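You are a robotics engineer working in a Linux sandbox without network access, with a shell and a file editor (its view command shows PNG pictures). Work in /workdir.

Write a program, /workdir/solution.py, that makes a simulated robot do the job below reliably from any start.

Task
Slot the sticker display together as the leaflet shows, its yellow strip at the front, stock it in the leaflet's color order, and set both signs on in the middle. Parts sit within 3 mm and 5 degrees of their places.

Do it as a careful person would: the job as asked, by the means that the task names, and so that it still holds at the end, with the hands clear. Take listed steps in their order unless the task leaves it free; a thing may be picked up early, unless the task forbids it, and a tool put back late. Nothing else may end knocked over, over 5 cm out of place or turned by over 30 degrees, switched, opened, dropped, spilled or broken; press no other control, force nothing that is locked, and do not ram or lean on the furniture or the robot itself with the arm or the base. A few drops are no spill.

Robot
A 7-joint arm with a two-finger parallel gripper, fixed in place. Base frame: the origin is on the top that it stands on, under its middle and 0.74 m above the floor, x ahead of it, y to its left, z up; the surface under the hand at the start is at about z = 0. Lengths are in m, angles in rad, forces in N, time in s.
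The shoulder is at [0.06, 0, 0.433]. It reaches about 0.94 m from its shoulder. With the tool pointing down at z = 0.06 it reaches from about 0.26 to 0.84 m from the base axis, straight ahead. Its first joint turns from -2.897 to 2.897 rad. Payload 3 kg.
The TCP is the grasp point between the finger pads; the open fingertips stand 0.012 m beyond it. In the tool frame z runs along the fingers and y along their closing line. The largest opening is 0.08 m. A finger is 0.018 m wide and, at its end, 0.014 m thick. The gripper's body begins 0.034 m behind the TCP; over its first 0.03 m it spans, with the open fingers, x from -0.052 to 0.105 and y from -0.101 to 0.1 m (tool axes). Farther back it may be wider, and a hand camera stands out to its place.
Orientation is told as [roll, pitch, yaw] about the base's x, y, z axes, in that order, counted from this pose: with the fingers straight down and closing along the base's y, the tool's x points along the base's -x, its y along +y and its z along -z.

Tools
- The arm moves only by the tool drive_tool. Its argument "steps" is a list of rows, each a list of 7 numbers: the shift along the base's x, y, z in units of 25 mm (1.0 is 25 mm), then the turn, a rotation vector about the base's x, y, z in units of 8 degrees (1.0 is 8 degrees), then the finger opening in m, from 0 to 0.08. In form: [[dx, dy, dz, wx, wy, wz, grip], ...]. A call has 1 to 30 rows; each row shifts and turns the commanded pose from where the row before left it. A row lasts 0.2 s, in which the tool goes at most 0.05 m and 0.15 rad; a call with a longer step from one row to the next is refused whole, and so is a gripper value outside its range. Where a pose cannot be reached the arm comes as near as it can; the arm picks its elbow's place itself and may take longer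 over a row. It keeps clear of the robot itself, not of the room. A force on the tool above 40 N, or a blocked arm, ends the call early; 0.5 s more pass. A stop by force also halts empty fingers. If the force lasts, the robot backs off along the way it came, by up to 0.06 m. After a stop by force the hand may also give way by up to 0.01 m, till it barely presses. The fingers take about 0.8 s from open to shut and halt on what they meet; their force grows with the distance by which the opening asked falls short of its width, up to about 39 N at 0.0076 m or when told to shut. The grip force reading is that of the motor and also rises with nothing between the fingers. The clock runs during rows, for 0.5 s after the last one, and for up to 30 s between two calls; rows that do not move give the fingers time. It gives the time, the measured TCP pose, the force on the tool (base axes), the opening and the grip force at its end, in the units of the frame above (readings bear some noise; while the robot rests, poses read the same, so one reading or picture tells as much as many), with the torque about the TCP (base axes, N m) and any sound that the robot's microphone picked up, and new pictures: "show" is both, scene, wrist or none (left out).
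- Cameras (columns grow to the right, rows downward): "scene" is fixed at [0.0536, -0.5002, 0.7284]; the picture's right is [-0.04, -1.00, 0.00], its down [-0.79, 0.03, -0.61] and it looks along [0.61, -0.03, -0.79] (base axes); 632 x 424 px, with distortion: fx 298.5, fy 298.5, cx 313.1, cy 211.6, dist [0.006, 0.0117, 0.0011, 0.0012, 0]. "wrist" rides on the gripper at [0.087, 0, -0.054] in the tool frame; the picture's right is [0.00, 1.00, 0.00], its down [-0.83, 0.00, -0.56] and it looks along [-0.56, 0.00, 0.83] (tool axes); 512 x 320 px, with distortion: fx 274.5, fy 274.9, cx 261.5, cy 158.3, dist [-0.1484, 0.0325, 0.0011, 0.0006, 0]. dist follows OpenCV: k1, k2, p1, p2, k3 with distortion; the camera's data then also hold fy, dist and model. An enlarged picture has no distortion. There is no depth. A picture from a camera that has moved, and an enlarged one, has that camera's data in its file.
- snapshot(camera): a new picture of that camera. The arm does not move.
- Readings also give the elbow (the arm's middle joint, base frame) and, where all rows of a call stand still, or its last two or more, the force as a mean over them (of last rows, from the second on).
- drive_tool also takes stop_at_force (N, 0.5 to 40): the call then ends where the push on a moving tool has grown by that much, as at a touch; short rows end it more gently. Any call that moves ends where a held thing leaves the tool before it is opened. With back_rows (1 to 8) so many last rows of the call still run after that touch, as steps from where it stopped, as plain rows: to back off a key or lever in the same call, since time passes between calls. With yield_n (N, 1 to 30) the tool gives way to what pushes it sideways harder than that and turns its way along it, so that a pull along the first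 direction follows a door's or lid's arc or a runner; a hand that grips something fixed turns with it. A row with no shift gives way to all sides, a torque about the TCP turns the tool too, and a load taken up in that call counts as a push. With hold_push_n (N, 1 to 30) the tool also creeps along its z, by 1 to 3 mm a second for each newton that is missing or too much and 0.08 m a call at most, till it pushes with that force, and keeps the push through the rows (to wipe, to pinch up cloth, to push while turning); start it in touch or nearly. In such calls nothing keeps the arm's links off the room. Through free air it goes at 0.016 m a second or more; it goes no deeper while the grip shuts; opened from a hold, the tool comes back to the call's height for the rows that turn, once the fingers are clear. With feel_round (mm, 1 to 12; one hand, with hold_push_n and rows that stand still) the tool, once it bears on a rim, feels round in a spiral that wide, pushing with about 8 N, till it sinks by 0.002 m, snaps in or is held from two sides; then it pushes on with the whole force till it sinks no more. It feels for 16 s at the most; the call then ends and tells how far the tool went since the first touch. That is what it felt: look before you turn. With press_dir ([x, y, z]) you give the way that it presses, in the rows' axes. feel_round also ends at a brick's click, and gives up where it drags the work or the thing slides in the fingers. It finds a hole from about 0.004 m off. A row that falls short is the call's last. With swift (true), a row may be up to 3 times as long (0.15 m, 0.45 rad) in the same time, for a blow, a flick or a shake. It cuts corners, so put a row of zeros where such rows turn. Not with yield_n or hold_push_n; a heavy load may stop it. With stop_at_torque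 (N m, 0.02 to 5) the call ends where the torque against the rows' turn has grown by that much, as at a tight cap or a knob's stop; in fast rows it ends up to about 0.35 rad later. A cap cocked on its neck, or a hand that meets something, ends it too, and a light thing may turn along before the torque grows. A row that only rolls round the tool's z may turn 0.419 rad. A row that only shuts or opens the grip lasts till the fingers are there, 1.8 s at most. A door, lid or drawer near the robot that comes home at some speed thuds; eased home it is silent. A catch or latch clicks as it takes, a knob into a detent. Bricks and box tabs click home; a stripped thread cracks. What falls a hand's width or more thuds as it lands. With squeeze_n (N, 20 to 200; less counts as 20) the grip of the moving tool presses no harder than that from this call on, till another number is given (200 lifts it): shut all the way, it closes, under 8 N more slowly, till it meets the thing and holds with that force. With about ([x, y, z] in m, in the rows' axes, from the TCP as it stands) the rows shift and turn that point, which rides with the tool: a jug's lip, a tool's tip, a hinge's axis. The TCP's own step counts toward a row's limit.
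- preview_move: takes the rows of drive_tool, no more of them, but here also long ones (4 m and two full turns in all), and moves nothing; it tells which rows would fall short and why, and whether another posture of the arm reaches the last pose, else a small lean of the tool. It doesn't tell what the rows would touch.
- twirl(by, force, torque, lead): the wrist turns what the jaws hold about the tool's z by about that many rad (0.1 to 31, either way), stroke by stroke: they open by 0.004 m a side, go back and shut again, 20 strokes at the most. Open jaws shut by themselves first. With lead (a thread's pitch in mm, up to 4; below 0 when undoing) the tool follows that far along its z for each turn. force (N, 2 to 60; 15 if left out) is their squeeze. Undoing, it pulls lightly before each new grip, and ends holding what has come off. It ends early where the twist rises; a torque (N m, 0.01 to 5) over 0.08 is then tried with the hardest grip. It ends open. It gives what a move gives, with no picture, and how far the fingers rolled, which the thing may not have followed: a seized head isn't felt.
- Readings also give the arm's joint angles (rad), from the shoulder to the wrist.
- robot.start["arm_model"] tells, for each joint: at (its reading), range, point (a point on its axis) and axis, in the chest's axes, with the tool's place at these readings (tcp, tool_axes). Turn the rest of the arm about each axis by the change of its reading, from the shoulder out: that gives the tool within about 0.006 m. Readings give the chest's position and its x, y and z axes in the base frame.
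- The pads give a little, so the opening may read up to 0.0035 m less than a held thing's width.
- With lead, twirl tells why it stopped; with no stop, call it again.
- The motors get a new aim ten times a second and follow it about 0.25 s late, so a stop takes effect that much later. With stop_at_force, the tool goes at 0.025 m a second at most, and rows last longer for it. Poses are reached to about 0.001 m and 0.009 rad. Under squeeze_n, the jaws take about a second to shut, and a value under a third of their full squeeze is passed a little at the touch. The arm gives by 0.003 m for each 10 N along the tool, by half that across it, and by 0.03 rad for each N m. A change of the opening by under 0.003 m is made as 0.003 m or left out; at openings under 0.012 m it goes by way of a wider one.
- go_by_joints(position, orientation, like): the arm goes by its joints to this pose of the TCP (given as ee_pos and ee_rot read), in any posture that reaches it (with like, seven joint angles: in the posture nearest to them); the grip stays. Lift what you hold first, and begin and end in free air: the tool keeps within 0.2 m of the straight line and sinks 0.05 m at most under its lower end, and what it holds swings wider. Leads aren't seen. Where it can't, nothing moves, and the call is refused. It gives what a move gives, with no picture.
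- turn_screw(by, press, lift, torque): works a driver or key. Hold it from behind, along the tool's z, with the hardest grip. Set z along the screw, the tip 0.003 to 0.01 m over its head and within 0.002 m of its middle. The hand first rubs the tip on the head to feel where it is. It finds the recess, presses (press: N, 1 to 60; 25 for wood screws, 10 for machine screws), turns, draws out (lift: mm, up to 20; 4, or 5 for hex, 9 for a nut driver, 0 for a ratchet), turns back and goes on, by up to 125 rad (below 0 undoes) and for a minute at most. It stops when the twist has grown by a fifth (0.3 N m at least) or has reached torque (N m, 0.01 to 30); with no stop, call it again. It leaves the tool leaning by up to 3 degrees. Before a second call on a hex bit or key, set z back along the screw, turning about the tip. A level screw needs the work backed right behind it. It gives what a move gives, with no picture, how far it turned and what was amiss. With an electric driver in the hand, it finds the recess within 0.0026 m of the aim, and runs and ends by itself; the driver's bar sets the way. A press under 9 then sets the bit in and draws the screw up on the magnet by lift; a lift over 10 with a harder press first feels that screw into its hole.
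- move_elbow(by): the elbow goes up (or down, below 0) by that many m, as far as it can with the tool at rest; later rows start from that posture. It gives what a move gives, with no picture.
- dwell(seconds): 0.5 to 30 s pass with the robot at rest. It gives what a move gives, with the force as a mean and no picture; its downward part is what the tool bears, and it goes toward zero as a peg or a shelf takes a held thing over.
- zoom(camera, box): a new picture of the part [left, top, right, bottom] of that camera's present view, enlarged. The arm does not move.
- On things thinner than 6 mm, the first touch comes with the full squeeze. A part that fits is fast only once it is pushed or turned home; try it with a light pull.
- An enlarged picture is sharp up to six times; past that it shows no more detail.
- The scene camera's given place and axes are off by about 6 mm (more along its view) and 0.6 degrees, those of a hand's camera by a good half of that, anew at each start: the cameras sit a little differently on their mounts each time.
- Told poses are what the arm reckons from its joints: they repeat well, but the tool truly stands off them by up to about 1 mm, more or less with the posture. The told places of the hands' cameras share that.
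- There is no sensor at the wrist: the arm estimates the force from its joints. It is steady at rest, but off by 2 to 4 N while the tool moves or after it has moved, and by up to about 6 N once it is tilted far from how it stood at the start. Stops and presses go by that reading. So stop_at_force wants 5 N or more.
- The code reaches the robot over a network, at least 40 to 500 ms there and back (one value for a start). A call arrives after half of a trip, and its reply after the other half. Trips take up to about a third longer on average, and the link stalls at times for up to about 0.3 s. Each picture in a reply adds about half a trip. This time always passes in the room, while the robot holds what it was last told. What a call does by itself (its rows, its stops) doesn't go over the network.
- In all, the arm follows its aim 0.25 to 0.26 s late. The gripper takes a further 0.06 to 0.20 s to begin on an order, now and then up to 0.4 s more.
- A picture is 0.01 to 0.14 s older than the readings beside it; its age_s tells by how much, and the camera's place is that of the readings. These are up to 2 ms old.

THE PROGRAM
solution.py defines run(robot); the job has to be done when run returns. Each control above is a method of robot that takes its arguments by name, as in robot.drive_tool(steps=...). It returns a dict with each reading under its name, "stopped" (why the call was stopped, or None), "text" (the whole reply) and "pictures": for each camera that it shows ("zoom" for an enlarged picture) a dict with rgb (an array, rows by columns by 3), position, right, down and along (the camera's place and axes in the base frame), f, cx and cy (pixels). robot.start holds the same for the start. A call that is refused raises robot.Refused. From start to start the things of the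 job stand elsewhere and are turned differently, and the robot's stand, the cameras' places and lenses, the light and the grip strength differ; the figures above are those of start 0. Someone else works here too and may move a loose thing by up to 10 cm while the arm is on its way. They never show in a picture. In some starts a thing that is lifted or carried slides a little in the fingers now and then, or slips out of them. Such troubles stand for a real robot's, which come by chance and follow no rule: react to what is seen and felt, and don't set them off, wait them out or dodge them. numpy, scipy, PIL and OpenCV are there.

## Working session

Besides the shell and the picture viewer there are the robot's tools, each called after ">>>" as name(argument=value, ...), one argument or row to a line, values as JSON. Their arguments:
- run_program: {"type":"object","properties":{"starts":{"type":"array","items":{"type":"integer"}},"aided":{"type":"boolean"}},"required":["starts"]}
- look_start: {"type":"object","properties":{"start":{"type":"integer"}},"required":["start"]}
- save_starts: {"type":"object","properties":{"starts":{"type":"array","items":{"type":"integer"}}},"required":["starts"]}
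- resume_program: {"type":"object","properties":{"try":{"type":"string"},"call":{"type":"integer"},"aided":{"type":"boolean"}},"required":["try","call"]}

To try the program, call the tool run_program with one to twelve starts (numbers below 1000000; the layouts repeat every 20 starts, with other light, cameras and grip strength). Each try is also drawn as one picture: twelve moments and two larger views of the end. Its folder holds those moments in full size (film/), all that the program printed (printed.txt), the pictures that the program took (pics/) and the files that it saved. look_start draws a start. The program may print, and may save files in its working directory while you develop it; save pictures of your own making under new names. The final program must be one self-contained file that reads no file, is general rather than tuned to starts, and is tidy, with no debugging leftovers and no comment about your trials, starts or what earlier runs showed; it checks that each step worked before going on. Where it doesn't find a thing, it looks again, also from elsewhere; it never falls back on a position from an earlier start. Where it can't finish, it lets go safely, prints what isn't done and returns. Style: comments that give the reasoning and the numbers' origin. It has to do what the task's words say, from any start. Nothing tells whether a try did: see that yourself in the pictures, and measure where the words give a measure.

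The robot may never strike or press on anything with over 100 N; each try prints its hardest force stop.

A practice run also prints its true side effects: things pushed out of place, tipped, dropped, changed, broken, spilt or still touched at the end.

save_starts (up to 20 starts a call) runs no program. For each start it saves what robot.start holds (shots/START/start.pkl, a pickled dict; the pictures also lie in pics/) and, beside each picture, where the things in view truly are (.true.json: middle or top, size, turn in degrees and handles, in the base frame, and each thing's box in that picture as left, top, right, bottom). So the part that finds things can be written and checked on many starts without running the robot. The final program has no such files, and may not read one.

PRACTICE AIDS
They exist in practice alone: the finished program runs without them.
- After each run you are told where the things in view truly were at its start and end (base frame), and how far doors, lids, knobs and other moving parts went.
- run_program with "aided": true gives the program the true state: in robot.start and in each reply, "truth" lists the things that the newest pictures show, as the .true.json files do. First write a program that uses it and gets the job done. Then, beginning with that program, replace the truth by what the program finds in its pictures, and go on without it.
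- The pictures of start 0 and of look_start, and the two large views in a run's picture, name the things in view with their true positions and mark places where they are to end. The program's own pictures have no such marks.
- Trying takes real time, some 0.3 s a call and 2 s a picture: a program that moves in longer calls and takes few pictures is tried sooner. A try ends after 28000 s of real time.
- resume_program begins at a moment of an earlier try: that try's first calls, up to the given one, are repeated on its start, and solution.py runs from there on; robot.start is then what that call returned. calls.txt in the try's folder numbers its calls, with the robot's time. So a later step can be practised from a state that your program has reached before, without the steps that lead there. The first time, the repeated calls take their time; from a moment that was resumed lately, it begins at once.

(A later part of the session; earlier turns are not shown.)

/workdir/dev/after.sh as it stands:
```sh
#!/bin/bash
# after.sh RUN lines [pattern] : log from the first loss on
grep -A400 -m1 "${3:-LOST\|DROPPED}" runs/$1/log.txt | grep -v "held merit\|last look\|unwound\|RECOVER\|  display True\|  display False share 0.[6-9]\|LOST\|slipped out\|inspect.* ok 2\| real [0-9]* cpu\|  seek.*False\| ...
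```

>>> run_program(
  starts=[102,103,105,106,107,109,110,111,112,113,114,116],
  aided=true,
)

```text
start 102: the program ran to its end; ended at 730 s after 339 calls; force stops 0; side effects: none; picture: runs/032_start102/film.png
truly, at the start (base frame, m): low step middle [0.25, -0.18, 0.021], turned 0.0 degrees; high step middle [0.25, -0.12, 0.033], turned 0.0 degrees; stepped side middle [0.39, -0.148, 0.06], turned 0.0 degrees; stepped side middle [0.455, -0.148, 0.06], turned 0.0 degrees; slotted rail middle [0.25, -0.405, 0.02], turned 0.0 degrees; slotted rail middle [0.25, -0.35, 0.02], turned 0.0 degrees; slotted rail middle [0.25, -0.295, 0.02], turned 0.0 degrees; back panel middle [0.25, -0.24, 0.032], turned 0.0 degrees; red sticker box middle [0.464, -0.398, 0.041], turned 173.0 degrees; orange sticker box middle [0.763, -0.307, 0.041], turned 38.0 degrees; yellow sticker box middle [0.637, -0.438, 0.041], turned 118.0 degrees; green sticker box middle [0.544, -0.411, 0.041], turned 168.0 degrees; teal sticker box middle [0.863, -0.188, 0.041], turned 152.0 degrees; blue sticker box middle [0.674, -0.37, 0.041], turned -143.0 degrees; purple sticker box middle [0.495, -0.129, 0.041], turned 161.0 degrees; pink sticker box middle [0.73, -0.183, 0.041], turned -18.0 degrees
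truly, at the end (base frame, m): stepped side middle [0.426, -0.285, 0.07], turned 0.0 degrees; stepped side middle [0.575, -0.285, 0.07], turned 0.0 degrees; slotted rail middle [0.501, -0.322, 0.038], turned 0.0 degrees; slotted rail middle [0.5, -0.297, 0.062], turned 0.0 degrees; slotted rail middle [0.5, -0.273, 0.086], turned 0.0 degrees; back panel middle [0.5, -0.248, 0.098], turned 0.0 degrees; red sticker box middle [0.452, -0.309, 0.059], turned -180.0 degrees; orange sticker box middle [0.5, -0.309, 0.059], turned 1.0 degrees; yellow sticker box middle [0.548, -0.31, 0.059], turned -180.0 degrees; green sticker box middle [0.453, -0.285, 0.083], turned -180.0 degrees; teal sticker box middle [0.501, -0.285, 0.083], turned -180.0 degrees; blue sticker box middle [0.548, -0.284, 0.083], turned -180.0 degrees; purple sticker box middle [0.453, -0.262, 0.107], turned 0.0 degrees; pink sticker box middle [0.5, -0.262, 0.107], turned -180.0 degrees; brown sticker box middle [0.548, -0.262, 0.107], turned 180.0 degrees; large sign middle [0.499, -0.249, 0.146], turned 0.0 degrees
The display is built, stocked and signed.

start 103: the program ran to its end; ended at 1291 s after 530 calls; force stops 0; side effects: none; picture: runs/032_start103/film.png
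truly, at the start (base frame, m): low step middle [0.293, -0.274, 0.021], turned 45.0 degrees; high step middle [0.303, -0.163, 0.033], turned 42.0 degrees; stepped side middle [0.38, -0.112, 0.06], turned 45.0 degrees; stepped side middle [0.426, -0.066, 0.06], turned 45.0 degrees; slotted rail middle [0.463, -0.393, 0.02], turned 45.0 degrees; slotted rail middle [0.424, -0.354, 0.02], turned 45.0 degrees; slotted rail middle [0.385, -0.315, 0.02], turned 45.0 degrees; back panel middle [0.346, -0.276, 0.032], turned 45.0 degrees; red sticker box middle [0.694, 0.064, 0.041], turned -32.0 degrees; orange sticker box middle [0.709, -0.136, 0.041], turned 142.0 degrees; yellow sticker box middle [0.702, -0.189, 0.041], turned 137.0 degrees; green sticker box middle [0.666, -0.222, 0.041], turned -14.0 degrees; teal sticker box middle [0.853, 0.076, 0.041], turned -142.0 degrees; blue sticker box middle [0.826, 0.129, 0.041], turned -34.0 degrees; purple sticker box middle [0.686, 0.238, 0.041], turned -97.0 degrees; pink sticker box middle [0.909, 0.038, 0.041], turned -151.0 degrees
truly, at the end (base frame, m): high step middle [0.539, -0.115, 0.051], turned 45.0 degrees; stepped side middle [0.608, -0.078, 0.07], turned 45.0 degrees; stepped side middle [0.503, -0.184, 0.07], turned 45.0 degrees; slotted rail middle [0.546, -0.123, 0.086], turned 45.0 degrees; slotted rail middle [0.564, -0.14, 0.062], turned 45.0 degrees; slotted rail middle [0.581, -0.157, 0.038], turned 45.0 degrees; back panel middle [0.529, -0.105, 0.098], turned 45.0 degrees; orange sticker box middle [0.572, -0.147, 0.059], turned -135.0 degrees; yellow sticker box middle [0.606, -0.114, 0.059], turned -135.0 degrees; teal sticker box middle [0.555, -0.132, 0.083], turned -134.0 degrees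; blue sticker box middle [0.588, -0.099, 0.083], turned -134.0 degrees; brown sticker box middle [0.571, -0.081, 0.107], turned 45.0 degrees; large sign middle [0.529, -0.106, 0.146], turned 45.0 degrees; small sign middle [0.536, -0.007, 0.025], turned -7.0 degrees; sticker display leaflet middle [0.346, 0.079, 0.133], turned 45.0 degrees; display base middle [0.555, -0.131, 0.023], turned 45.0 degrees
The small sign is given up for now: there is no way to grip the small sign.
The small sign is given up for now: there is no way to grip the small sign.
Not in place: small sign.

start 105: the program ran to its end; ended at 854 s after 400 calls; force stops 0; side effects: none; picture: runs/032_start105/film.png
truly, at the start (base frame, m): low step middle [0.356, -0.076, 0.021], turned 43.0 degrees; high step middle [0.262, -0.049, 0.033], turned 45.0 degrees; stepped side middle [0.38, 0.03, 0.06], turned 45.0 degrees; stepped side middle [0.426, 0.076, 0.06], turned 45.0 degrees; slotted rail middle [0.463, -0.251, 0.02], turned 45.0 degrees; slotted rail middle [0.424, -0.212, 0.02], turned 45.0 degrees; slotted rail middle [0.385, -0.173, 0.02], turned 45.0 degrees; back panel middle [0.346, -0.134, 0.032], turned 45.0 degrees; red sticker box middle [0.727, -0.017, 0.041], turned -109.0 degrees; orange sticker box middle [0.782, 0.148, 0.041], turned 120.0 degrees; yellow sticker box middle [0.73, 0.188, 0.041], turned 6.0 degrees; green sticker box middle [0.833, 0.088, 0.041], turned -135.0 degrees; teal sticker box middle [0.74, 0.32, 0.041], turned -140.0 degrees; blue sticker box middle [0.446, 0.128, 0.041], turned -49.0 degrees; purple sticker box middle [0.719, 0.261, 0.041], turned -26.0 degrees; pink sticker box middle [0.834, 0.202, 0.041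], turned -129.0 degrees
truly, at the end (base frame, m): stepped side middle [0.503, -0.042, 0.07], turned 45.0 degrees; stepped side middle [0.608, 0.064, 0.07], turned 45.0 degrees; slotted rail middle [0.564, 0.002, 0.062], turned 45.0 degrees; slotted rail middle [0.582, -0.015, 0.038], turned 45.0 degrees; slotted rail middle [0.547, 0.019, 0.086], turned 45.0 degrees; back panel middle [0.529, 0.037, 0.098], turned 45.0 degrees; red sticker box middle [0.539, -0.04, 0.059], turned -135.0 degrees; orange sticker box middle [0.572, -0.005, 0.059], turned 45.0 degrees; yellow sticker box middle [0.606, 0.028, 0.059], turned 45.0 degrees; green sticker box middle [0.521, -0.023, 0.083], turned -135.0 degrees; teal sticker box middle [0.556, 0.011, 0.083], turned -135.0 degrees; blue sticker box middle [0.589, 0.045, 0.083], turned -135.0 degrees; purple sticker box middle [0.505, -0.007, 0.107], turned -135.0 degrees; pink sticker box middle [0.539, 0.028, 0.107], turned -135.0 degrees; brown sticker box middle [0.572, 0.06, 0.107], turned 45.0 degrees; large sign middle [0.529, 0.037, 0.146], turned 45.0 degrees
The display is built, stocked and signed.

start 106: the program ran to its end; ended at 694 s after 355 calls; force stops 0; side effects: none; picture: runs/032_start106/film.png
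truly, at the start (base frame, m): low step middle [0.304, -0.233, 0.021], turned 45.0 degrees; high step middle [0.262, -0.191, 0.033], turned 45.0 degrees; stepped side middle [0.38, -0.112, 0.06], turned 45.0 degrees; stepped side middle [0.426, -0.066, 0.06], turned 45.0 degrees; slotted rail middle [0.463, -0.393, 0.02], turned 45.0 degrees; slotted rail middle [0.424, -0.354, 0.02], turned 45.0 degrees; slotted rail middle [0.385, -0.315, 0.02], turned 45.0 degrees; back panel middle [0.346, -0.276, 0.032], turned 45.0 degrees; red sticker box middle [0.79, 0.095, 0.041], turned -158.0 degrees; orange sticker box middle [0.449, -0.029, 0.041], turned -9.0 degrees; yellow sticker box middle [0.506, 0.06, 0.041], turned 59.0 degrees; green sticker box middle [0.699, 0.216, 0.041], turned -47.0 degrees; teal sticker box middle [0.894, 0.005, 0.041], turned -41.0 degrees; blue sticker box middle [0.748, 0.051, 0.041], turned 6.0 degrees; purple sticker box middle [0.701, -0.019, 0.041], turned -168.0 degrees; pink sticker box middle [0.691, -0.142, 0.041], turned -15.0 degrees
truly, at the end (base frame, m): stepped side middle [0.608, -0.078, 0.07], turned 45.0 degrees; stepped side middle [0.502, -0.184, 0.07], turned 45.0 degrees; slotted rail middle [0.564, -0.139, 0.062], turned 45.0 degrees; slotted rail middle [0.581, -0.157, 0.038], turned 45.0 degrees; slotted rail middle [0.547, -0.122, 0.086], turned 45.0 degrees; back panel middle [0.529, -0.105, 0.098], turned 45.0 degrees; red sticker box middle [0.538, -0.183, 0.059], turned -135.0 degrees; orange sticker box middle [0.572, -0.147, 0.059], turned 45.0 degrees; yellow sticker box middle [0.606, -0.115, 0.059], turned 45.0 degrees; green sticker box middle [0.521, -0.163, 0.083], turned -135.0 degrees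; teal sticker box middle [0.555, -0.132, 0.083], turned 45.0 degrees; blue sticker box middle [0.587, -0.098, 0.083], turned 45.0 degrees; purple sticker box middle [0.504, -0.148, 0.107], turned -135.0 degrees; pink sticker box middle [0.538, -0.114, 0.107], turned 45.0 degrees; brown sticker box middle [0.571, -0.08, 0.107], turned -135.0 degrees; large sign middle [0.529, -0.105, 0.146], turned 45.0 degrees
The display is built, stocked and signed.

start 107: the program ran to its end; ended at 1085 s after 462 calls; force stops 0; side effects: none; picture: runs/032_start107/film.png
truly, at the start (base frame, m): low step middle [0.259, -0.146, 0.021], turned 40.0 degrees; high step middle [0.262, -0.049, 0.033], turned 45.0 degrees; stepped side middle [0.38, 0.03, 0.06], turned 45.0 degrees; stepped side middle [0.426, 0.076, 0.06], turned 45.0 degrees; slotted rail middle [0.463, -0.251, 0.02], turned 45.0 degrees; slotted rail middle [0.424, -0.212, 0.02], turned 45.0 degrees; slotted rail middle [0.385, -0.173, 0.02], turned 45.0 degrees; back panel middle [0.346, -0.134, 0.032], turned 45.0 degrees; red sticker box middle [0.802, 0.076, 0.041], turned -59.0 degrees; orange sticker box middle [0.845, 0.336, 0.023], turned 51.0 degrees; yellow sticker box middle [0.75, 0.143, 0.041], turned -163.0 degrees; green sticker box middle [0.719, 0.221, 0.041], turned 133.0 degrees; teal sticker box middle [0.907, 0.179, 0.041], turned 163.0 degrees; blue sticker box middle [0.49, 0.185, 0.041], turned 41.0 degrees; purple sticker box middle [0.624, 0.223, 0.041], turned 18.0 degrees; pink sticker box middle [0.764, 0.023, 0.041], turned -68.0 degrees
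truly, at the end (base frame, m): high step middle [0.54, 0.025, 0.051], turned 45.0 degrees; stepped side middle [0.608, 0.063, 0.07], turned 45.0 degrees; stepped side middle [0.503, -0.043, 0.07], turned 45.0 degrees; slotted rail middle [0.564, 0.001, 0.062], turned 45.0 degrees; slotted rail middle [0.581, -0.016, 0.038], turned 45.0 degrees; slotted rail middle [0.547, 0.019, 0.086], turned 45.0 degrees; back panel middle [0.529, 0.036, 0.098], turned 45.0 degrees; red sticker box middle [0.538, -0.041, 0.059], turned 45.0 degrees; orange sticker box middle [0.571, -0.008, 0.059], turned 45.0 degrees; yellow sticker box middle [0.607, 0.025, 0.059], turned -135.0 degrees; green sticker box middle [0.521, -0.024, 0.083], turned 45.0 degrees; teal sticker box middle [0.554, 0.009, 0.083], turned -136.0 degrees; blue sticker box middle [0.59, 0.043, 0.083], turned 45.0 degrees; purple sticker box middle [0.505, -0.006, 0.107], turned -135.0 degrees; pink sticker box middle [0.539, 0.027, 0.107], turned -135.0 degrees; brown sticker box middle [0.572, 0.059, 0.107], turned -135.0 degrees
The small sign is given up for now: there is no way to grip the small sign.
The display is built, stocked and signed.

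start 109: the program ran to its end; ended at 846 s after 351 calls; force stops 0; side effects: none; picture: runs/032_start109/film.png
truly, at the start (base frame, m): low step middle [0.304, -0.233, 0.021], turned 45.0 degrees; high step middle [0.262, -0.191, 0.033], turned 45.0 degrees; stepped side middle [0.38, -0.112, 0.06], turned 45.0 degrees; stepped side middle [0.426, -0.066, 0.06], turned 45.0 degrees; slotted rail middle [0.463, -0.393, 0.02], turned 45.0 degrees; slotted rail middle [0.424, -0.354, 0.02], turned 45.0 degrees; slotted rail middle [0.385, -0.315, 0.02], turned 45.0 degrees; back panel middle [0.346, -0.276, 0.032], turned 45.0 degrees; red sticker box middle [0.732, 0.182, 0.041], turned -44.0 degrees; orange sticker box middle [0.605, 0.19, 0.041], turned -170.0 degrees; yellow sticker box middle [0.657, 0.091, 0.041], turned 167.0 degrees; green sticker box middle [0.694, 0.223, 0.041], turned 47.0 degrees; teal sticker box middle [0.889, -0.016, 0.041], turned 156.0 degrees; blue sticker box middle [0.657, -0.192, 0.041], turned -136.0 degrees; purple sticker box middle [0.757, 0.094, 0.041], turned -114.0 degrees; pink sticker box middle [0.871, 0.059, 0.041], turned 166.0 degrees
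truly, at the end (base frame, m): stepped side middle [0.503, -0.184, 0.07], turned 45.0 degrees; stepped side middle [0.608, -0.078, 0.07], turned 45.0 degrees; slotted rail middle [0.564, -0.139, 0.062], turned 45.0 degrees; slotted rail middle [0.582, -0.157, 0.038], turned 45.0 degrees; slotted rail middle [0.546, -0.122, 0.086], turned 45.0 degrees; back panel middle [0.529, -0.104, 0.098], turned 45.0 degrees; red sticker box middle [0.538, -0.181, 0.059], turned -135.0 degrees; orange sticker box middle [0.572, -0.148, 0.059], turned -135.0 degrees; yellow sticker box middle [0.604, -0.115, 0.059], turned 45.0 degrees; green sticker box middle [0.521, -0.163, 0.083], turned 45.0 degrees; teal sticker box middle [0.555, -0.131, 0.083], turned -135.0 degrees; blue sticker box middle [0.588, -0.096, 0.083], turned -136.0 degrees; purple sticker box middle [0.504, -0.147, 0.107], turned -135.0 degrees; pink sticker box middle [0.538, -0.113, 0.107], turned -135.0 degrees; brown sticker box middle [0.57, -0.079, 0.107], turned 45.0 degrees; large sign middle [0.529, -0.105, 0.146], turned 45.0 degrees
The display is built, stocked and signed.

start 110: the program ran to its end; ended at 1176 s after 463 calls; force stops 0; side effects: sd teal is still touched; picture: runs/032_start110/film.png
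truly, at the start (base frame, m): low step middle [0.304, -0.233, 0.021], turned 45.0 degrees; high step middle [0.262, -0.191, 0.033], turned 45.0 degrees; stepped side middle [0.38, -0.112, 0.06], turned 45.0 degrees; stepped side middle [0.426, -0.066, 0.06], turned 45.0 degrees; slotted rail middle [0.463, -0.393, 0.02], turned 45.0 degrees; slotted rail middle [0.424, -0.354, 0.02], turned 45.0 degrees; slotted rail middle [0.385, -0.315, 0.02], turned 45.0 degrees; back panel middle [0.346, -0.276, 0.032], turned 45.0 degrees; red sticker box middle [0.704, -0.142, 0.041], turned 20.0 degrees; orange sticker box middle [0.725, 0.035, 0.041], turned 118.0 degrees; yellow sticker box middle [0.46, -0.053, 0.041], turned -27.0 degrees; green sticker box middle [0.465, 0.025, 0.041], turned 51.0 degrees; teal sticker box middle [0.843, 0.192, 0.009], turned 143.0 degrees; blue sticker box middle [0.813, -0.04, 0.041], turned -52.0 degrees; purple sticker box middle [0.75, -0.118, 0.041], turned -53.0 degrees; pink sticker box middle [0.863, 0.061, 0.041], turned 106.0 degrees
truly, at the end (base frame, m): low step middle [0.557, -0.133, 0.039], turned 45.0 degrees; high step middle [0.54, -0.115, 0.051], turned 45.0 degrees; stepped side middle [0.503, -0.184, 0.07], turned 45.0 degrees; stepped side middle [0.608, -0.078, 0.07], turned 45.0 degrees; slotted rail middle [0.547, -0.122, 0.086], turned 45.0 degrees; slotted rail middle [0.582, -0.156, 0.038], turned 45.0 degrees; slotted rail middle [0.564, -0.139, 0.062], turned 45.0 degrees; back panel middle [0.53, -0.105, 0.098], turned 45.0 degrees; red sticker box middle [0.539, -0.181, 0.059], turned 45.0 degrees; orange sticker box middle [0.573, -0.147, 0.059], turned 45.0 degrees; yellow sticker box middle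 [0.606, -0.114, 0.059], turned 45.0 degrees; green sticker box middle [0.465, 0.025, 0.041], turned 51.0 degrees; teal sticker box middle [0.684, 0.114, 0.061], turned -150.0 degrees; blue sticker box middle [0.588, -0.096, 0.083], turned -135.0 degrees; purple sticker box middle [0.75, -0.118, 0.041], turned -53.0 degrees; pink sticker box middle [0.863, 0.061, 0.041], turned 106.0 degrees

start 111: the program ran to its end; ended at 1020 s after 430 calls; force stops 0; side effects: none; picture: runs/032_start111/film.png
truly, at the start (base frame, m): low step middle [0.375, -0.233, 0.021], turned 45.0 degrees; high step middle [0.332, -0.191, 0.033], turned 45.0 degrees; stepped side middle [0.451, -0.112, 0.06], turned 45.0 degrees; stepped side middle [0.497, -0.066, 0.06], turned 45.0 degrees; slotted rail middle [0.534, -0.393, 0.02], turned 45.0 degrees; slotted rail middle [0.495, -0.354, 0.02], turned 45.0 degrees; slotted rail middle [0.456, -0.315, 0.02], turned 45.0 degrees; back panel middle [0.417, -0.276, 0.032], turned 45.0 degrees; red sticker box middle [0.838, 0.256, 0.009], turned -56.0 degrees; orange sticker box middle [0.787, -0.081, 0.041], turned 7.0 degrees; yellow sticker box middle [0.718, -0.211, 0.041], turned 28.0 degrees; green sticker box middle [0.867, -0.058, 0.041], turned 61.0 degrees; teal sticker box middle [0.755, -0.154, 0.041], turned -84.0 degrees; blue sticker box middle [0.706, -0.006, 0.041], turned -178.0 degrees; purple sticker box middle [0.763, 0.21, 0.041], turned 143.0 degrees; pink sticker box middle [0.682, 0.182, 0.041], turned 113.0 degrees
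truly, at the end (base frame, m): high step middle [0.611, -0.116, 0.051], turned 45.0 degrees; stepped side middle [0.679, -0.078, 0.07], turned 45.0 degrees; stepped side middle [0.573, -0.183, 0.07], turned 45.0 degrees; slotted rail middle [0.635, -0.14, 0.062], turned 45.0 degrees; slotted rail middle [0.652, -0.157, 0.038], turned 45.0 degrees; slotted rail middle [0.617, -0.122, 0.086], turned 45.0 degrees; back panel middle [0.6, -0.104, 0.098], turned 45.0 degrees; red sticker box middle [0.609, -0.181, 0.059], turned 45.0 degrees; orange sticker box middle [0.643, -0.148, 0.059], turned 45.0 degrees; yellow sticker box middle [0.676, -0.115, 0.059], turned 45.0 degrees; green sticker box middle [0.592, -0.165, 0.083], turned 45.0 degrees; teal sticker box middle [0.626, -0.131, 0.083], turned -135.0 degrees; blue sticker box middle [0.661, -0.098, 0.083], turned -135.0 degrees; purple sticker box middle [0.576, -0.147, 0.107], turned -135.0 degrees; pink sticker box middle [0.608, -0.114, 0.107], turned 45.0 degrees; brown sticker box middle [0.642, -0.081, 0.107], turned 45.0 degrees
The display is built, stocked and signed.

start 112: the program ran to its end; ended at 1221 s after 524 calls; force stops 0; side effects: none; picture: runs/032_start112/film.png
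truly, at the start (base frame, m): low step middle [0.298, -0.264, 0.021], turned 57.0 degrees; high step middle [0.262, -0.191, 0.033], turned 45.0 degrees; stepped side middle [0.38, -0.112, 0.06], turned 45.0 degrees; stepped side middle [0.426, -0.066, 0.06], turned 45.0 degrees; slotted rail middle [0.463, -0.393, 0.02], turned 45.0 degrees; slotted rail middle [0.424, -0.354, 0.02], turned 45.0 degrees; slotted rail middle [0.385, -0.315, 0.02], turned 45.0 degrees; back panel middle [0.346, -0.276, 0.032], turned 45.0 degrees; red sticker box middle [0.913, 0.005, 0.041], turned -140.0 degrees; orange sticker box middle [0.736, 0.192, 0.041], turned 176.0 degrees; yellow sticker box middle [0.783, -0.093, 0.041], turned -48.0 degrees; green sticker box middle [0.678, 0.001, 0.041], turned -136.0 degrees; teal sticker box middle [0.85, 0.061, 0.041], turned 19.0 degrees; blue sticker box middle [0.687, 0.141, 0.041], turned -115.0 degrees; purple sticker box middle [0.762, 0.006, 0.041], turned -77.0 degrees; pink sticker box middle [0.781, 0.125, 0.041], turned 19.0 degrees
truly, at the end (base frame, m): high step middle [0.54, -0.116, 0.051], turned 45.0 degrees; stepped side middle [0.608, -0.078, 0.07], turned 45.0 degrees; stepped side middle [0.502, -0.183, 0.07], turned 45.0 degrees; slotted rail middle [0.547, -0.122, 0.086], turned 45.0 degrees; slotted rail middle [0.581, -0.156, 0.038], turned 45.0 degrees; slotted rail middle [0.564, -0.139, 0.062], turned 45.0 degrees; back panel middle [0.529, -0.104, 0.098], turned -135.0 degrees; red sticker box middle [0.538, -0.181, 0.059], turned -135.0 degrees; orange sticker box middle [0.572, -0.147, 0.059], turned -135.0 degrees; yellow sticker box middle [0.606, -0.113, 0.059], turned -135.0 degrees; green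 sticker box middle [0.522, -0.164, 0.083], turned -135.0 degrees; teal sticker box middle [0.555, -0.13, 0.083], turned 45.0 degrees; blue sticker box middle [0.588, -0.096, 0.083], turned -135.0 degrees; purple sticker box middle [0.504, -0.148, 0.107], turned 45.0 degrees; pink sticker box middle [0.538, -0.114, 0.107], turned 45.0 degrees; brown sticker box middle [0.571, -0.081, 0.107], turned -135.0 degrees
The display is built, stocked and signed.

start 113: the program ran to its end; ended at 753 s after 356 calls; force stops 0; side effects: none; picture: runs/032_start113/film.png
truly, at the start (base frame, m): low step middle [0.304, -0.233, 0.021], turned 45.0 degrees; high step middle [0.262, -0.191, 0.033], turned 45.0 degrees; stepped side middle [0.38, -0.112, 0.06], turned 45.0 degrees; stepped side middle [0.426, -0.066, 0.06], turned 45.0 degrees; slotted rail middle [0.463, -0.393, 0.02], turned 45.0 degrees; slotted rail middle [0.424, -0.354, 0.02], turned 45.0 degrees; slotted rail middle [0.385, -0.315, 0.02], turned 45.0 degrees; back panel middle [0.346, -0.276, 0.032], turned 45.0 degrees; red sticker box middle [0.606, -0.265, 0.041], turned 131.0 degrees; orange sticker box middle [0.813, 0.001, 0.041], turned 82.0 degrees; yellow sticker box middle [0.667, -0.046, 0.041], turned 61.0 degrees; green sticker box middle [0.708, 0.158, 0.041], turned 23.0 degrees; teal sticker box middle [0.612, 0.18, 0.041], turned -48.0 degrees; blue sticker box middle [0.627, 0.052, 0.041], turned -145.0 degrees; purple sticker box middle [0.819, 0.202, 0.009], turned -51.0 degrees; pink sticker box middle [0.728, -0.165, 0.041], turned 107.0 degrees
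truly, at the end (base frame, m): stepped side middle [0.503, -0.184, 0.07], turned 45.0 degrees; stepped side middle [0.608, -0.078, 0.07], turned 45.0 degrees; slotted rail middle [0.564, -0.14, 0.062], turned 45.0 degrees; slotted rail middle [0.581, -0.157, 0.038], turned 45.0 degrees; slotted rail middle [0.547, -0.122, 0.086], turned 45.0 degrees; back panel middle [0.53, -0.105, 0.098], turned 45.0 degrees; red sticker box middle [0.539, -0.182, 0.059], turned -135.0 degrees; orange sticker box middle [0.573, -0.147, 0.059], turned 45.0 degrees; yellow sticker box middle [0.605, -0.114, 0.059], turned 45.0 degrees; green sticker box middle [0.521, -0.164, 0.083], turned 45.0 degrees; teal sticker box middle [0.556, -0.131, 0.083], turned -135.0 degrees; blue sticker box middle [0.589, -0.098, 0.083], turned -135.0 degrees; purple sticker box middle [0.506, -0.149, 0.107], turned 45.0 degrees; pink sticker box middle [0.539, -0.114, 0.107], turned 45.0 degrees; brown sticker box middle [0.571, -0.081, 0.107], turned -135.0 degrees; large sign middle [0.53, -0.105, 0.146], turned 45.0 degrees
The display is built, stocked and signed.

start 114: the program ran to its end; ended at 703 s after 349 calls; force stops 0; side effects: none; picture: runs/032_start114/film.png
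truly, at the start (base frame, m): low step middle [0.25, -0.13, 0.021], turned 0.0 degrees; high step middle [0.25, -0.07, 0.033], turned 0.0 degrees; stepped side middle [0.39, -0.098, 0.06], turned 0.0 degrees; stepped side middle [0.455, -0.098, 0.06], turned 0.0 degrees; slotted rail middle [0.25, -0.355, 0.02], turned 0.0 degrees; slotted rail middle [0.25, -0.3, 0.02], turned 0.0 degrees; slotted rail middle [0.25, -0.245, 0.02], turned 0.0 degrees; back panel middle [0.25, -0.19, 0.032], turned 0.0 degrees; red sticker box middle [0.87, -0.315, 0.041], turned -10.0 degrees; orange sticker box middle [0.735, -0.278, 0.041], turned 153.0 degrees; yellow sticker box middle [0.637, -0.107, 0.041], turned 153.0 degrees; green sticker box middle [0.749, -0.151, 0.041], turned -60.0 degrees; teal sticker box middle [0.837, -0.361, 0.041], turned -38.0 degrees; blue sticker box middle [0.627, -0.263, 0.041], turned 89.0 degrees; purple sticker box middle [0.746, -0.219, 0.041], turned -104.0 degrees; pink sticker box middle [0.682, -0.347, 0.041], turned -58.0 degrees
truly, at the end (base frame, m): high step middle [0.5, -0.213, 0.051], turned 0.0 degrees; stepped side middle [0.575, -0.235, 0.07], turned 0.0 degrees; stepped side middle [0.426, -0.235, 0.07], turned 0.0 degrees; slotted rail middle [0.5, -0.223, 0.086], turned 0.0 degrees; slotted rail middle [0.5, -0.271, 0.038], turned 0.0 degrees; slotted rail middle [0.5, -0.247, 0.062], turned 0.0 degrees; back panel middle [0.5, -0.198, 0.098], turned 0.0 degrees; red sticker box middle [0.452, -0.259, 0.059], turned 180.0 degrees; orange sticker box middle [0.5, -0.259, 0.059], turned -180.0 degrees; yellow sticker box middle [0.547, -0.258, 0.059], turned -180.0 degrees; green sticker box middle [0.452, -0.234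, 0.083], turned 0.0 degrees; teal sticker box middle [0.499, -0.235, 0.083], turned -180.0 degrees; blue sticker box middle [0.547, -0.235, 0.083], turned 180.0 degrees; purple sticker box middle [0.452, -0.211, 0.107], turned 180.0 degrees; pink sticker box middle [0.499, -0.212, 0.107], turned 0.0 degrees; brown sticker box middle [0.546, -0.211, 0.107], turned 180.0 degrees
The display is built, stocked and signed.

start 116: the program ran to its end; ended at 1494 s after 612 calls; force stops 0; side effects: none; picture: runs/032_start116/film.png
truly, at the start (base frame, m): low step middle [0.289, -0.233, 0.021], turned -143.0 degrees; high step middle [0.262, -0.191, 0.033], turned 45.0 degrees; stepped side middle [0.38, -0.112, 0.06], turned 45.0 degrees; stepped side middle [0.426, -0.066, 0.06], turned 45.0 degrees; slotted rail middle [0.463, -0.393, 0.02], turned 45.0 degrees; slotted rail middle [0.424, -0.354, 0.02], turned 45.0 degrees; slotted rail middle [0.385, -0.315, 0.02], turned 45.0 degrees; back panel middle [0.346, -0.276, 0.032], turned 45.0 degrees; red sticker box middle [0.737, 0.189, 0.041], turned 61.0 degrees; orange sticker box middle [0.762, 0.009, 0.041], turned -74.0 degrees; yellow sticker box middle [0.863, 0.052, 0.041], turned -65.0 degrees; green sticker box middle [0.537, -0.001, 0.041], turned -137.0 degrees; teal sticker box middle [0.598, 0.17, 0.041], turned -19.0 degrees; blue sticker box middle [0.67, -0.176, 0.041], turned 100.0 degrees; purple sticker box middle [0.716, -0.139, 0.041], turned 67.0 degrees; pink sticker box middle [0.799, -0.04, 0.041], turned 75.0 degrees
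truly, at the end (base frame, m): low step middle [0.557, -0.133, 0.039], turned -135.0 degrees; high step middle [0.539, -0.116, 0.051], turned 45.0 degrees; stepped side middle [0.608, -0.079, 0.07], turned 45.0 degrees; stepped side middle [0.502, -0.183, 0.07], turned 45.0 degrees; slotted rail middle [0.563, -0.14, 0.062], turned 45.0 degrees; slotted rail middle [0.581, -0.157, 0.038], turned 45.0 degrees; slotted rail middle [0.546, -0.122, 0.086], turned 45.0 degrees; back panel middle [0.529, -0.105, 0.098], turned 45.0 degrees; red sticker box middle [0.539, -0.18, 0.059], turned 44.0 degrees; orange sticker box middle [0.571, -0.081, 0.107], turned -135.0 degrees; yellow sticker box middle [0.606, -0.116, 0.059], turned 45.0 degrees; green sticker box middle [0.522, -0.165, 0.083], turned -135.0 degrees; teal sticker box middle [0.555, -0.131, 0.083], turned 45.0 degrees; blue sticker box middle [0.588, -0.096, 0.083], turned 45.0 degrees; purple sticker box middle [0.716, -0.139, 0.041], turned 67.0 degrees; pink sticker box middle [0.799, -0.04, 0.041], turned 75.0 degrees
The orange box is given up for now: the orange box was not found.
```

```bash
cd /workdir; grep -c LEANT runs/032_*/log.txt | tr '\n' ' '; echo; for r in runs/032_*; do echo $r $(tail -n 2 $r/log.txt | cut -c1-60) "LOST $(grep -c LOST $r/log.txt) TROUBLE $(grep -c TROUBLE $r/log.txt)"; done; dev/after.sh 032_start103 26 "SMALL SIGN"; echo; dev/after.sh 032_start107 22 "SMALL SIGN"
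```

```text
runs/032_start102/log.txt:0 runs/032_start103/log.txt:0 runs/032_start105/log.txt:0 runs/032_start106/log.txt:0 runs/032_start107/log.txt:0 runs/032_start109/log.txt:0 runs/032_start110/log.txt:0 runs/032_start111/log.txt:0 runs/032_start112/log.txt:0 runs/032_start113/log.txt:0 runs/032_start114/log.txt:0 runs/032_start116/log.txt:0 
runs/032_start102 [336 725s] RECOVER None [339 730s] END real 987 LOST 0 TROUBLE 0
runs/032_start103 [527 1288s] RECOVER None [530 1291s] END real 1386 LOST 2 TROUBLE 14
runs/032_start105 [397 848s] RECOVER None [400 854s] END real 1088 LOST 1 TROUBLE 2
runs/032_start106 [352 689s] RECOVER None [355 694s] END real 962 LOST 0 TROUBLE 0
runs/032_start107 [459 1081s] RECOVER None [462 1085s] END real 1298 LOST 0 TROUBLE 6
runs/032_start109 [348 839s] RECOVER None [351 846s] END real 1104 LOST 0 TROUBLE 0
runs/032_start110 [463 1176s] STOP watchdog [463 1176s] END real 1501 LOST 2 TROUBLE 3
runs/032_start111 [427 1014s] RECOVER None [430 1020s] END real 1302 LOST 0 TROUBLE 0
runs/032_start112 [521 1215s] RECOVER None [524 1221s] END real 1450 LOST 4 TROUBLE 5
runs/032_start113 [353 748s] RECOVER None [356 753s] END real 1017 LOST 0 TROUBLE 0
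runs/032_start114 [346 698s] RECOVER None [349 703s] END real 1008 LOST 0 TROUBLE 0
runs/032_start116 [612 1494s] STOP watchdog [612 1494s] END real 1503 LOST 1 TROUBLE 11
[178  406s]   STUDIED small sign True [1.45, 1.46, 1.46] at (25 148 -2) up [0. 0. 1.] 
[187  423s]   took small sign (0 0 35) w 3 open 17 gap 2.2 lean 0 price 3.60 r 0.47 
[188  425s] STOPPED stopped in row 8: the held thing left the tool; the commanded pose is now the measured one
[201  456s]   STUDIED small sign True [1.42, 1.41] at (75 101 -2) up [-0.  0.  1.] 
[201  456s]   plan small sign cpu 0.4 None
[201  456s] TROUBLE in approach : there is no way to grip the small sign
[214  499s]   STUDIED small sign True [1.42, 1.45, 1.45] at (75 100 -2) up [0. 0. 1.] 
[214  499s]   plan small sign cpu 0.4 None
[214  499s] TROUBLE in approach : there is no way to grip the small sign
[227  543s]   STUDIED small sign True [1.44, 1.47, 1.47] at (76 101 -2) up [-0. -0.  1.] 
[227  543s]   plan small sign cpu 0.4 None
[227  543s] TROUBLE in approach : there is no way to grip the small sign
[240  588s]   STUDIED small sign True [1.45, 1.45, 1.45] at (75 101 -2) up [-0. -0.  1.] 
[240  588s]   plan small sign cpu 0.4 None
[240  588s] TROUBLE in approach : there is no way to grip the small sign
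[253  631s]   STUDIED small sign True [1.44, 1.42, 1.41] at (75 101 -2) up [-0. -0.  1.] 
[253  631s]   plan small sign cpu 0.4 None
[253  631s] TROUBLE in approach : there is no way to grip the small sign
[264  649s]   lower h=-1.0
[266  652s]   parked at (63 -145 -17) up [0. 0. 1.]
[266  652s] TROUBLE in take : it slid in the fingers
[276  663s]   took yellow box (0 0 60) w 46 open 64 gap 45.1 lean 0 price 3.61 r 0.73  TRUE-est (-1 0 0) 0/0 yaw 0
[280  677s]   lower h=-0.0
[283  680s]   inspect yellow box ok 1 merit 1.52 0.4 mm 0.1 deg (0.3 -0.2 -0.3)  TRUE-est (-1 1 1) 0/0 yaw -0
[291  691s]   took orange box (0 0 63) w 17 open 35 gap 16.3 lean 0 price 3.78 r 0.72  TRUE-est (-0 -0 0) 0/0 yaw 0
[295  705s]   lower h=0.1

[155  341s]   STUDIED small sign True [1.38, 1.37, 1.37] at (25 154 -3) up [0. 0. 1.] 
[157  347s]   plan small sign cpu 0.3 None
[157  347s] TROUBLE in approach : there is no way to grip the small sign
[166  373s]   STUDIED small sign True [1.4, 1.38, 1.36] at (25 154 -3) up [-0. -0.  1.] 
[168  378s]   plan small sign cpu 0.3 None
[168  378s] TROUBLE in approach : there is no way to grip the small sign
[179  408s]   STUDIED small sign True [1.37, 1.39, 1.38] at (25 155 -4) up [0. 0. 1.] 
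[179  408s]   plan small sign cpu 0.3 None
[179  408s] TROUBLE in approach : there is no way to grip the small sign
[188  437s]   STUDIED small sign True [1.37, 1.4, 1.38] at (25 155 -4) up [0. 0. 1.] 
[188  437s]   plan small sign cpu 0.3 None
[188  437s] TROUBLE in approach : there is no way to grip the small sign
[201  475s]   STUDIED small sign True [1.41, 1.42, 1.4] at (25 155 -4) up [-0. -0.  1.] 
[201  475s]   plan small sign cpu 0.3 None
[201  475s] TROUBLE in approach : there is no way to grip the small sign
[210  504s]   STUDIED small sign True [1.39, 1.41, 1.41] at (25 155 -3) up [-0. -0.  1.] 
[212  510s]   plan small sign cpu 0.3 None
[212  510s] TROUBLE in approach : there is no way to grip the small sign
[224  532s]   took yellow box (0 0 60) w 46 open 64 gap 45.1 lean 0 price 3.43 r 0.76  TRUE-est (0 -0 -0) 0/0 yaw 1
[227  543s]   lower h=-0.6
[230  547s]   inspect yellow box ok 1 merit 1.65 1.9 mm 0.3 deg (-0.4 -1.9 -0.5)  TRUE-est (-0 -0 0) 0/0 yaw 0
[237  570s]   STUDIED orange box True [1.83, 1.82] at (435 27 -5) up [-1. -0. -0.]  TRUE-est (-0 -1 -0) 90/90 yaw -31
```

```bash
cd /workdir && dev/after.sh 032_start116 60 "SMALL SIGN"
```

```text
[186  453s]   STUDIED small sign True [1.31, 1.31, 1.31] at (132 140 -3) up [ 0. -0.  1.] 
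[186  453s]   plan small sign cpu 2.2 green box
[188  459s]   plan small sign cpu 2.3 green box
[194  469s]   took green box (0 0 60) w 46 open 57 gap 45.1 lean 0 price 3.51 r 0.54  TRUE-est (-0 0 -0) 0/0 yaw -2
[197  478s]   lower h=-0.7
[199  481s]   parked at (172 -18 -18) up [0. 0. 1.]
[201  485s]   track orange box False merit 0.59 (-0.0 0.0 0.0)(0.0 0.0 -0.0)  TRUE-est (2 -227 -0) 0/0 yaw 35
[232  573s] TROUBLE in find : the orange box was not found
[244  604s]   took small sign (0 0 35) w 3 open 14 gap 2.2 lean 20 price 4.99 r 0.55 
[248  616s]   lower h=0.0
[250  620s]   parked at (-148 -48 -18) up [0. 0. 1.]
[257  633s]   took small sign (0 0 31) w 36 open 54 gap 35.5 lean 0 price 3.14 r 0.56 
[260  643s]   lower h=-0.0
[263  646s]   inspect small sign ok 1 merit 1.62 1.0 mm 0.4 deg (0.9 0.1 -0.6) 
[270  668s]   STUDIED yellow box True [1.55, 1.56, 1.55] at (347 -88 14) up [ 0. -0.  1.]  TRUE-est (-0 1 -0) 0/0 yaw 0
[279  686s]   took yellow box (0 0 60) w 46 open 64 gap 45.4 lean 15 price 3.90 r 0.87  TRUE-est (-0 1 -0) 0/0 yaw 0
[283  702s]   lower h=0.5
[286  705s]   inspect yellow box ok 1 merit 1.50 1.2 mm 0.4 deg (-0.9 -0.5 -0.4)  TRUE-est (0 1 0) 0/0 yaw -0
[307  756s] TROUBLE in find : the orange box was not found
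[333  822s] TROUBLE in find : the orange box was not found
[359  887s] TROUBLE in find : the orange box was not found
[385  952s] TROUBLE in find : the orange box was not found
[411 1018s] TROUBLE in find : the orange box was not found
[437 1082s] TROUBLE in find : the orange box was not found
[450 1109s]   took red box (0 0 60) w 46 open 64 gap 45.1 lean 0 price 3.45 r 0.76  TRUE-est (-0 0 -0) 0/0 yaw -2
[454 1126s]   lower h=-1.1
[457 1129s]   inspect red box ok 1 merit 1.30 1.4 mm 0.3 deg (1.2 0.2 -0.6)  TRUE-est (-1 1 0) 0/0 yaw -1
[465 1141s]   took blue box (0 0 60) w 46 open 63 gap 45.0 lean 0 price 3.43 r 0.69  TRUE-est (-0 1 -0) 0/0 yaw -1
[469 1155s]   lower h=-0.7
[472 1159s]   inspect blue box ok 1 merit 1.53 1.5 mm 0.3 deg (0.9 1.2 -0.5)  TRUE-est (-0 1 1) 0/0 yaw -0
[480 1170s]   took teal box (0 0 63) w 17 open 27 gap 16.3 lean 15 price 4.73 r 0.62  TRUE-est (-0 1 -0) 0/0 yaw -0
[484 1185s]   lower h=-1.5
[487 1188s]   inspect teal box ok 1 merit 1.75 0.8 mm 0.6 deg (-0.6 -0.4 -0.3)  TRUE-est (0 2 -0) 0/0 yaw -0
[495 1199s]   took green box (0 0 63) w 17 open 35 gap 16.3 lean 0 price 3.55 r 0.69  TRUE-est (-1 1 -0) 0/0 yaw -0
[499 1213s]   lower h=-1.1
[502 1216s]   inspect green box ok 1 merit 1.72 1.9 mm 1.0 deg (-1.2 -1.0 1.3)  TRUE-est (1 1 -2) 0/0 yaw 1
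[510 1230s]   took brown box (0 0 60) w 17 open 35 gap 16.3 lean 0 price 3.40 r 0.76 
[512 1235s] TROUBLE in insert : it is not seen in the fingers
[515 1244s]   lower h=-0.8
[517 1247s]   parked at (202 62 -18) up [0. 0. 1.]
[524 1271s]   STUDIED brown box True [1.1, 1.14, 1.13] at (201 61 14) up [ 0. -0.  1.] 
[532 1286s]   took brown box (0 0 60) w 46 open 62 gap 45.0 lean 0 price 3.41 r 0.66 
[534 1290s] TROUBLE in insert : it is not seen in the fingers
[537 1300s]   lower h=-0.8
[539 1303s]   parked at (202 62 -18) up [0. 0. 1.]
[546 1326s]   STUDIED brown box True [1.13, 1.13, 1.13] at (203 63 14) up [-0.  0.  1.] 
[554 1342s]   took brown box (0 0 60) w 46 open 64 gap 45.1 lean 0 price 3.41 r 0.66 
[556 1346s] TROUBLE in insert : it is not seen in the fingers
[559 1355s]   lower h=-0.6
[561 1359s]   parked at (202 62 -18) up [0. 0. 1.]
[568 1382s]   STUDIED brown box True [1.13, 1.13, 1.13] at (202 62 14) up [-0. -0.  1.] 
[576 1396s]   took brown box (0 0 60) w 46 open 62 gap 45.0 lean 0 price 3.41 r 0.66 
[578 1401s] TROUBLE in insert : it is not seen in the fingers
[581 1410s]   lower h=-0.7
[583 1414s]   parked at (202 62 -18) up [0. 0. 1.]
[590 1437s]   STUDIED brown box True [1.12, 1.12, 1.11] at (203 62 14) up [0. 0. 1.] 
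[598 1452s]   took brown box (0 0 60) w 46 open 63 gap 45.0 lean 0 price 3.41 r 0.66 
[601 1464s]   lower h=-0.2
[604 1468s]   inspect brown box BAD 1 merit 0.53 0.2 mm 0.2 deg (0.1 0.0 -0.0) 
[607 1477s]   inspect brown box BAD 2 merit 0.67 0.2 mm 0.2 deg (0.1 0.0 -0.0) 
```

```bash
cd /workdir && dev/after.sh 032_start110 40 "BLUE BOX"; echo; dev/after.sh 032_start112 50 "LOST"
```

```text
[389  864s]   took blue box (0 0 60) w 46 open 64 gap 45.1 lean 0 price 3.44 r 0.81  TRUE-est (-0 -1 1) 0/0 yaw 0
[392  878s]   lower h=0.0
[395  881s]   inspect blue box ok 1 merit 1.56 0.7 mm 0.3 deg (-0.0 0.6 -0.3)  TRUE-est (1 0 2) 0/0 yaw 0
[402  902s]   STUDIED teal box True [1.64, 1.62, 1.59] at (432 25 -17) up [-0.  1. -0.]  TRUE-est (0 -1 1) 90/90 yaw 0
[402  902s]   plan teal box cpu 31.3 teal box
[405  941s]   plan teal box cpu 30.1 teal box
[411  978s]   took teal box (0 10 32) w 46 open 64 gap 45.1 lean 15 price 4.78 r 0.86  TRUE-est (1 -1 1) 90/90 yaw -0
[414  989s]   lower h=-0.3
[416  991s]   parked at (182 -58 -8) up [0. 1. 0.]
[416  991s]   plan teal box cpu 27.8 teal box
[419 1029s]   plan teal box cpu 30.3 teal box
[425 1066s]   took teal box (0 10 5) w 46 open 59 gap 44.9 lean 0 price 4.34 r 0.72  TRUE-est (1 -1 1) 90/90 yaw 0
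[428 1077s]   lower h=-0.5
[430 1079s]   parked at (143 45 -8) up [0. 1. 0.]
[430 1079s]   plan teal box cpu 11.0 header sign
[433 1098s]   plan teal box cpu 10.4 header sign
[438 1116s]   took header sign (0 0 76) w 3 open 24 gap 2.4 lean 0 price 3.39 r 0.68 
[441 1127s]   lower h=1.0
[443 1130s]   parked at (-156 73 -17) up [0. 0. 1.]
[443 1130s]   plan teal box cpu 3.3 teal box
[445 1138s]   plan teal box cpu 3.2 teal box
[451 1148s]   took teal box (0 10 60) w 46 open 64 gap 45.1 lean 45 price 5.68 r 0.66  TRUE-est (1 -1 1) 90/90 yaw 0
[454 1159s]   lower h=0.3
[456 1162s]   parked at (264 83 -17) up [0. 0. 1.]
[463 1176s] STOP watchdog
[463 1176s] END real 1501

[159  372s]   STUDIED back panel True [1.3, 1.67] at (-213 -1 -9) up [-0.   -1.    0.02]  TRUE-est (0 0 -0) 90/89 yaw 0
[167  388s]   took back panel (-30 -13 23) w 46 open 57 gap 45.1 lean 45 price 6.39 r 0.50  TRUE-est (0 0 -0) 90/89 yaw 0
[168  394s] STOPPED stopped in row 18: the held thing left the tool; the commanded pose is now the measured one
[179  422s]   STUDIED back panel True [1.71] at (-209 -32 -16) up [-0.  1. -0.]  TRUE-est (0 1 7) 90/90 yaw -0
[187  440s]   took back panel (30 13 23) w 46 open 55 gap 45.4 lean 45 price 6.50 r 0.50  TRUE-est (-3 -0 7) 90/90 yaw -0
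[191  457s]   lower h=6.6
[192  460s]   lower h=6.5
[194  464s]   parked at (-227 -113 71) up [-1.   0.1  0. ]
[202  494s]   STUDIED back panel True [0.57, 0.12, 1.63] at (-251 -28 -8) up [0.   1.   0.02]  TRUE-est (1 1 -1) 90/89 yaw -0
[210  513s]   took back panel (0 13 23) w 46 open 54 gap 45.1 lean 45 price 6.10 r 0.51  TRUE-est (0 1 -1) 90/89 yaw -0
[213  523s]   lower h=0.2
[215  526s]   parked at (-102 160 71) up [1.  0.1 0. ]
[224  556s]   STUDIED back panel True [0.52, 1.66] at (-96 137 70) up [0.98 0.17 0.  ]  TRUE-est (0 0 0) 90/90 yaw -0
[231  572s]   took back panel (72 0 47) w 5 open 24 gap 4.5 lean 46 price 6.62 r 0.43  TRUE-est (0 1 0) 90/90 yaw -0
[234  584s]   lower h=-0.2
[236  588s]   parked at (-202 76 -18) up [0. 0. 1.]
[243  598s]   took back panel (12 0 42) w 5 open 24 gap 4.2 lean 0 price 3.01 r 0.41  TRUE-est (1 -0 -1) 0/0 yaw 0
[246  607s]   lower h=24.8
[247  612s]   lower h=3.1
[259  643s]   STUDIED small sign True [1.37, 1.38, 1.37] at (145 159 -2) up [ 0. -0.  1.] 
[261  652s]   plan small sign cpu 2.2 small sign
[266  661s]   took small sign (0 0 35) w 3 open 12 gap 2.5 lean 0 price 4.51 r 0.55 
[269  672s]   lower h=2.5
[271  675s]   parked at (-152 -73 -18) up [0. 0. 1.]
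[278  688s]   took small sign (0 0 31) w 36 open 48 gap 35.6 lean 0 price 3.15 r 0.58 
[281  698s]   lower h=-0.2
[284  702s]   inspect small sign ok 1 merit 1.71 0.7 mm 0.5 deg (-0.4 0.8 -0.3) 
[292  715s]   took yellow box (0 0 60) w 46 open 64 gap 45.1 lean 0 price 3.45 r 0.79  TRUE-est (1 0 -1) 0/0 yaw -0
[296  729s]   lower h=-0.4
[299  733s]   inspect yellow box ok 1 merit 1.42 0.8 mm 0.2 deg (0.7 0.2 -0.2)  TRUE-est (0 1 0) 0/0 yaw 0
[306  756s]   STUDIED orange box True [1.45, 1.46, 1.46] at (356 99 15) up [ 0. -0.  1.]  TRUE-est (1 1 -1) 0/0 yaw 1
[314  772s]   took orange box (0 0 63) w 17 open 35 gap 16.5 lean 0 price 3.72 r 0.76  TRUE-est (1 0 -1) 0/0 yaw 0
[317  785s]   lower h=5.7
[318  787s]   lower h=5.5
[323  793s]   plan red box cpu 3.2 red box
[325  801s]   plan red box cpu 3.2 red box
[331  812s]   took red box (18 0 60) w 17 open 35 gap 16.8 lean 30 price 4.53 r 0.90  TRUE-est (1 1 -1) 0/0 yaw 1
[334  822s]   lower h=1.5
[336  825s]   parked at (198 76 -18) up [0. 0. 1.]
[344  836s]   took red box (0 0 63) w 17 open 33 gap 16.5 lean 0 price 3.69 r 0.64  TRUE-est (2 -0 -1) 0/0 yaw 1
[348  851s]   lower h=-1.1
[351  854s]   inspect red box ok 1 merit 1.62 0.2 mm 0.3 deg (-0.0 0.1 -0.1)  TRUE-est (0 0 -1) 0/0 yaw -0
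[359  866s]   took blue box (0 0 60) w 46 open 60 gap 45.1 lean 0 price 3.43 r 0.70  TRUE-est (1 -1 -1) 0/0 yaw 1
[363  880s]   lower h=-0.1
[366  883s]   inspect blue box ok 1 merit 1.38 0.7 mm 0.3 deg (-0.2 0.4 -0.4)  TRUE-est (1 -0 -0) 0/0 yaw -0
[373  904s]   STUDIED teal box True [1.48, 1.46, 1.46] at (344 -73 14) up [-0.  0.  1.]  TRUE-est (1 0 -1) 0/0 yaw 1
[382  921s]   took teal box (-18 0 60) w 17 open 35 gap 16.5 lean 0 price 3.49 r 0.83  TRUE-est (0 1 -1) 0/0 yaw 0
[386  935s]   lower h=-0.7
[389  938s]   inspect teal box ok 1 merit 1.65 0.3 mm 0.2 deg (-0.2 0.2 -0.3)  TRUE-est (1 1 -0) 0/0 yaw -0
[397  949s]   took green box (0 0 60) w 17 open 29 gap 16.5 lean 0 price 3.37 r 0.68  TRUE-est (1 0 -1) 0/0 yaw -0
```

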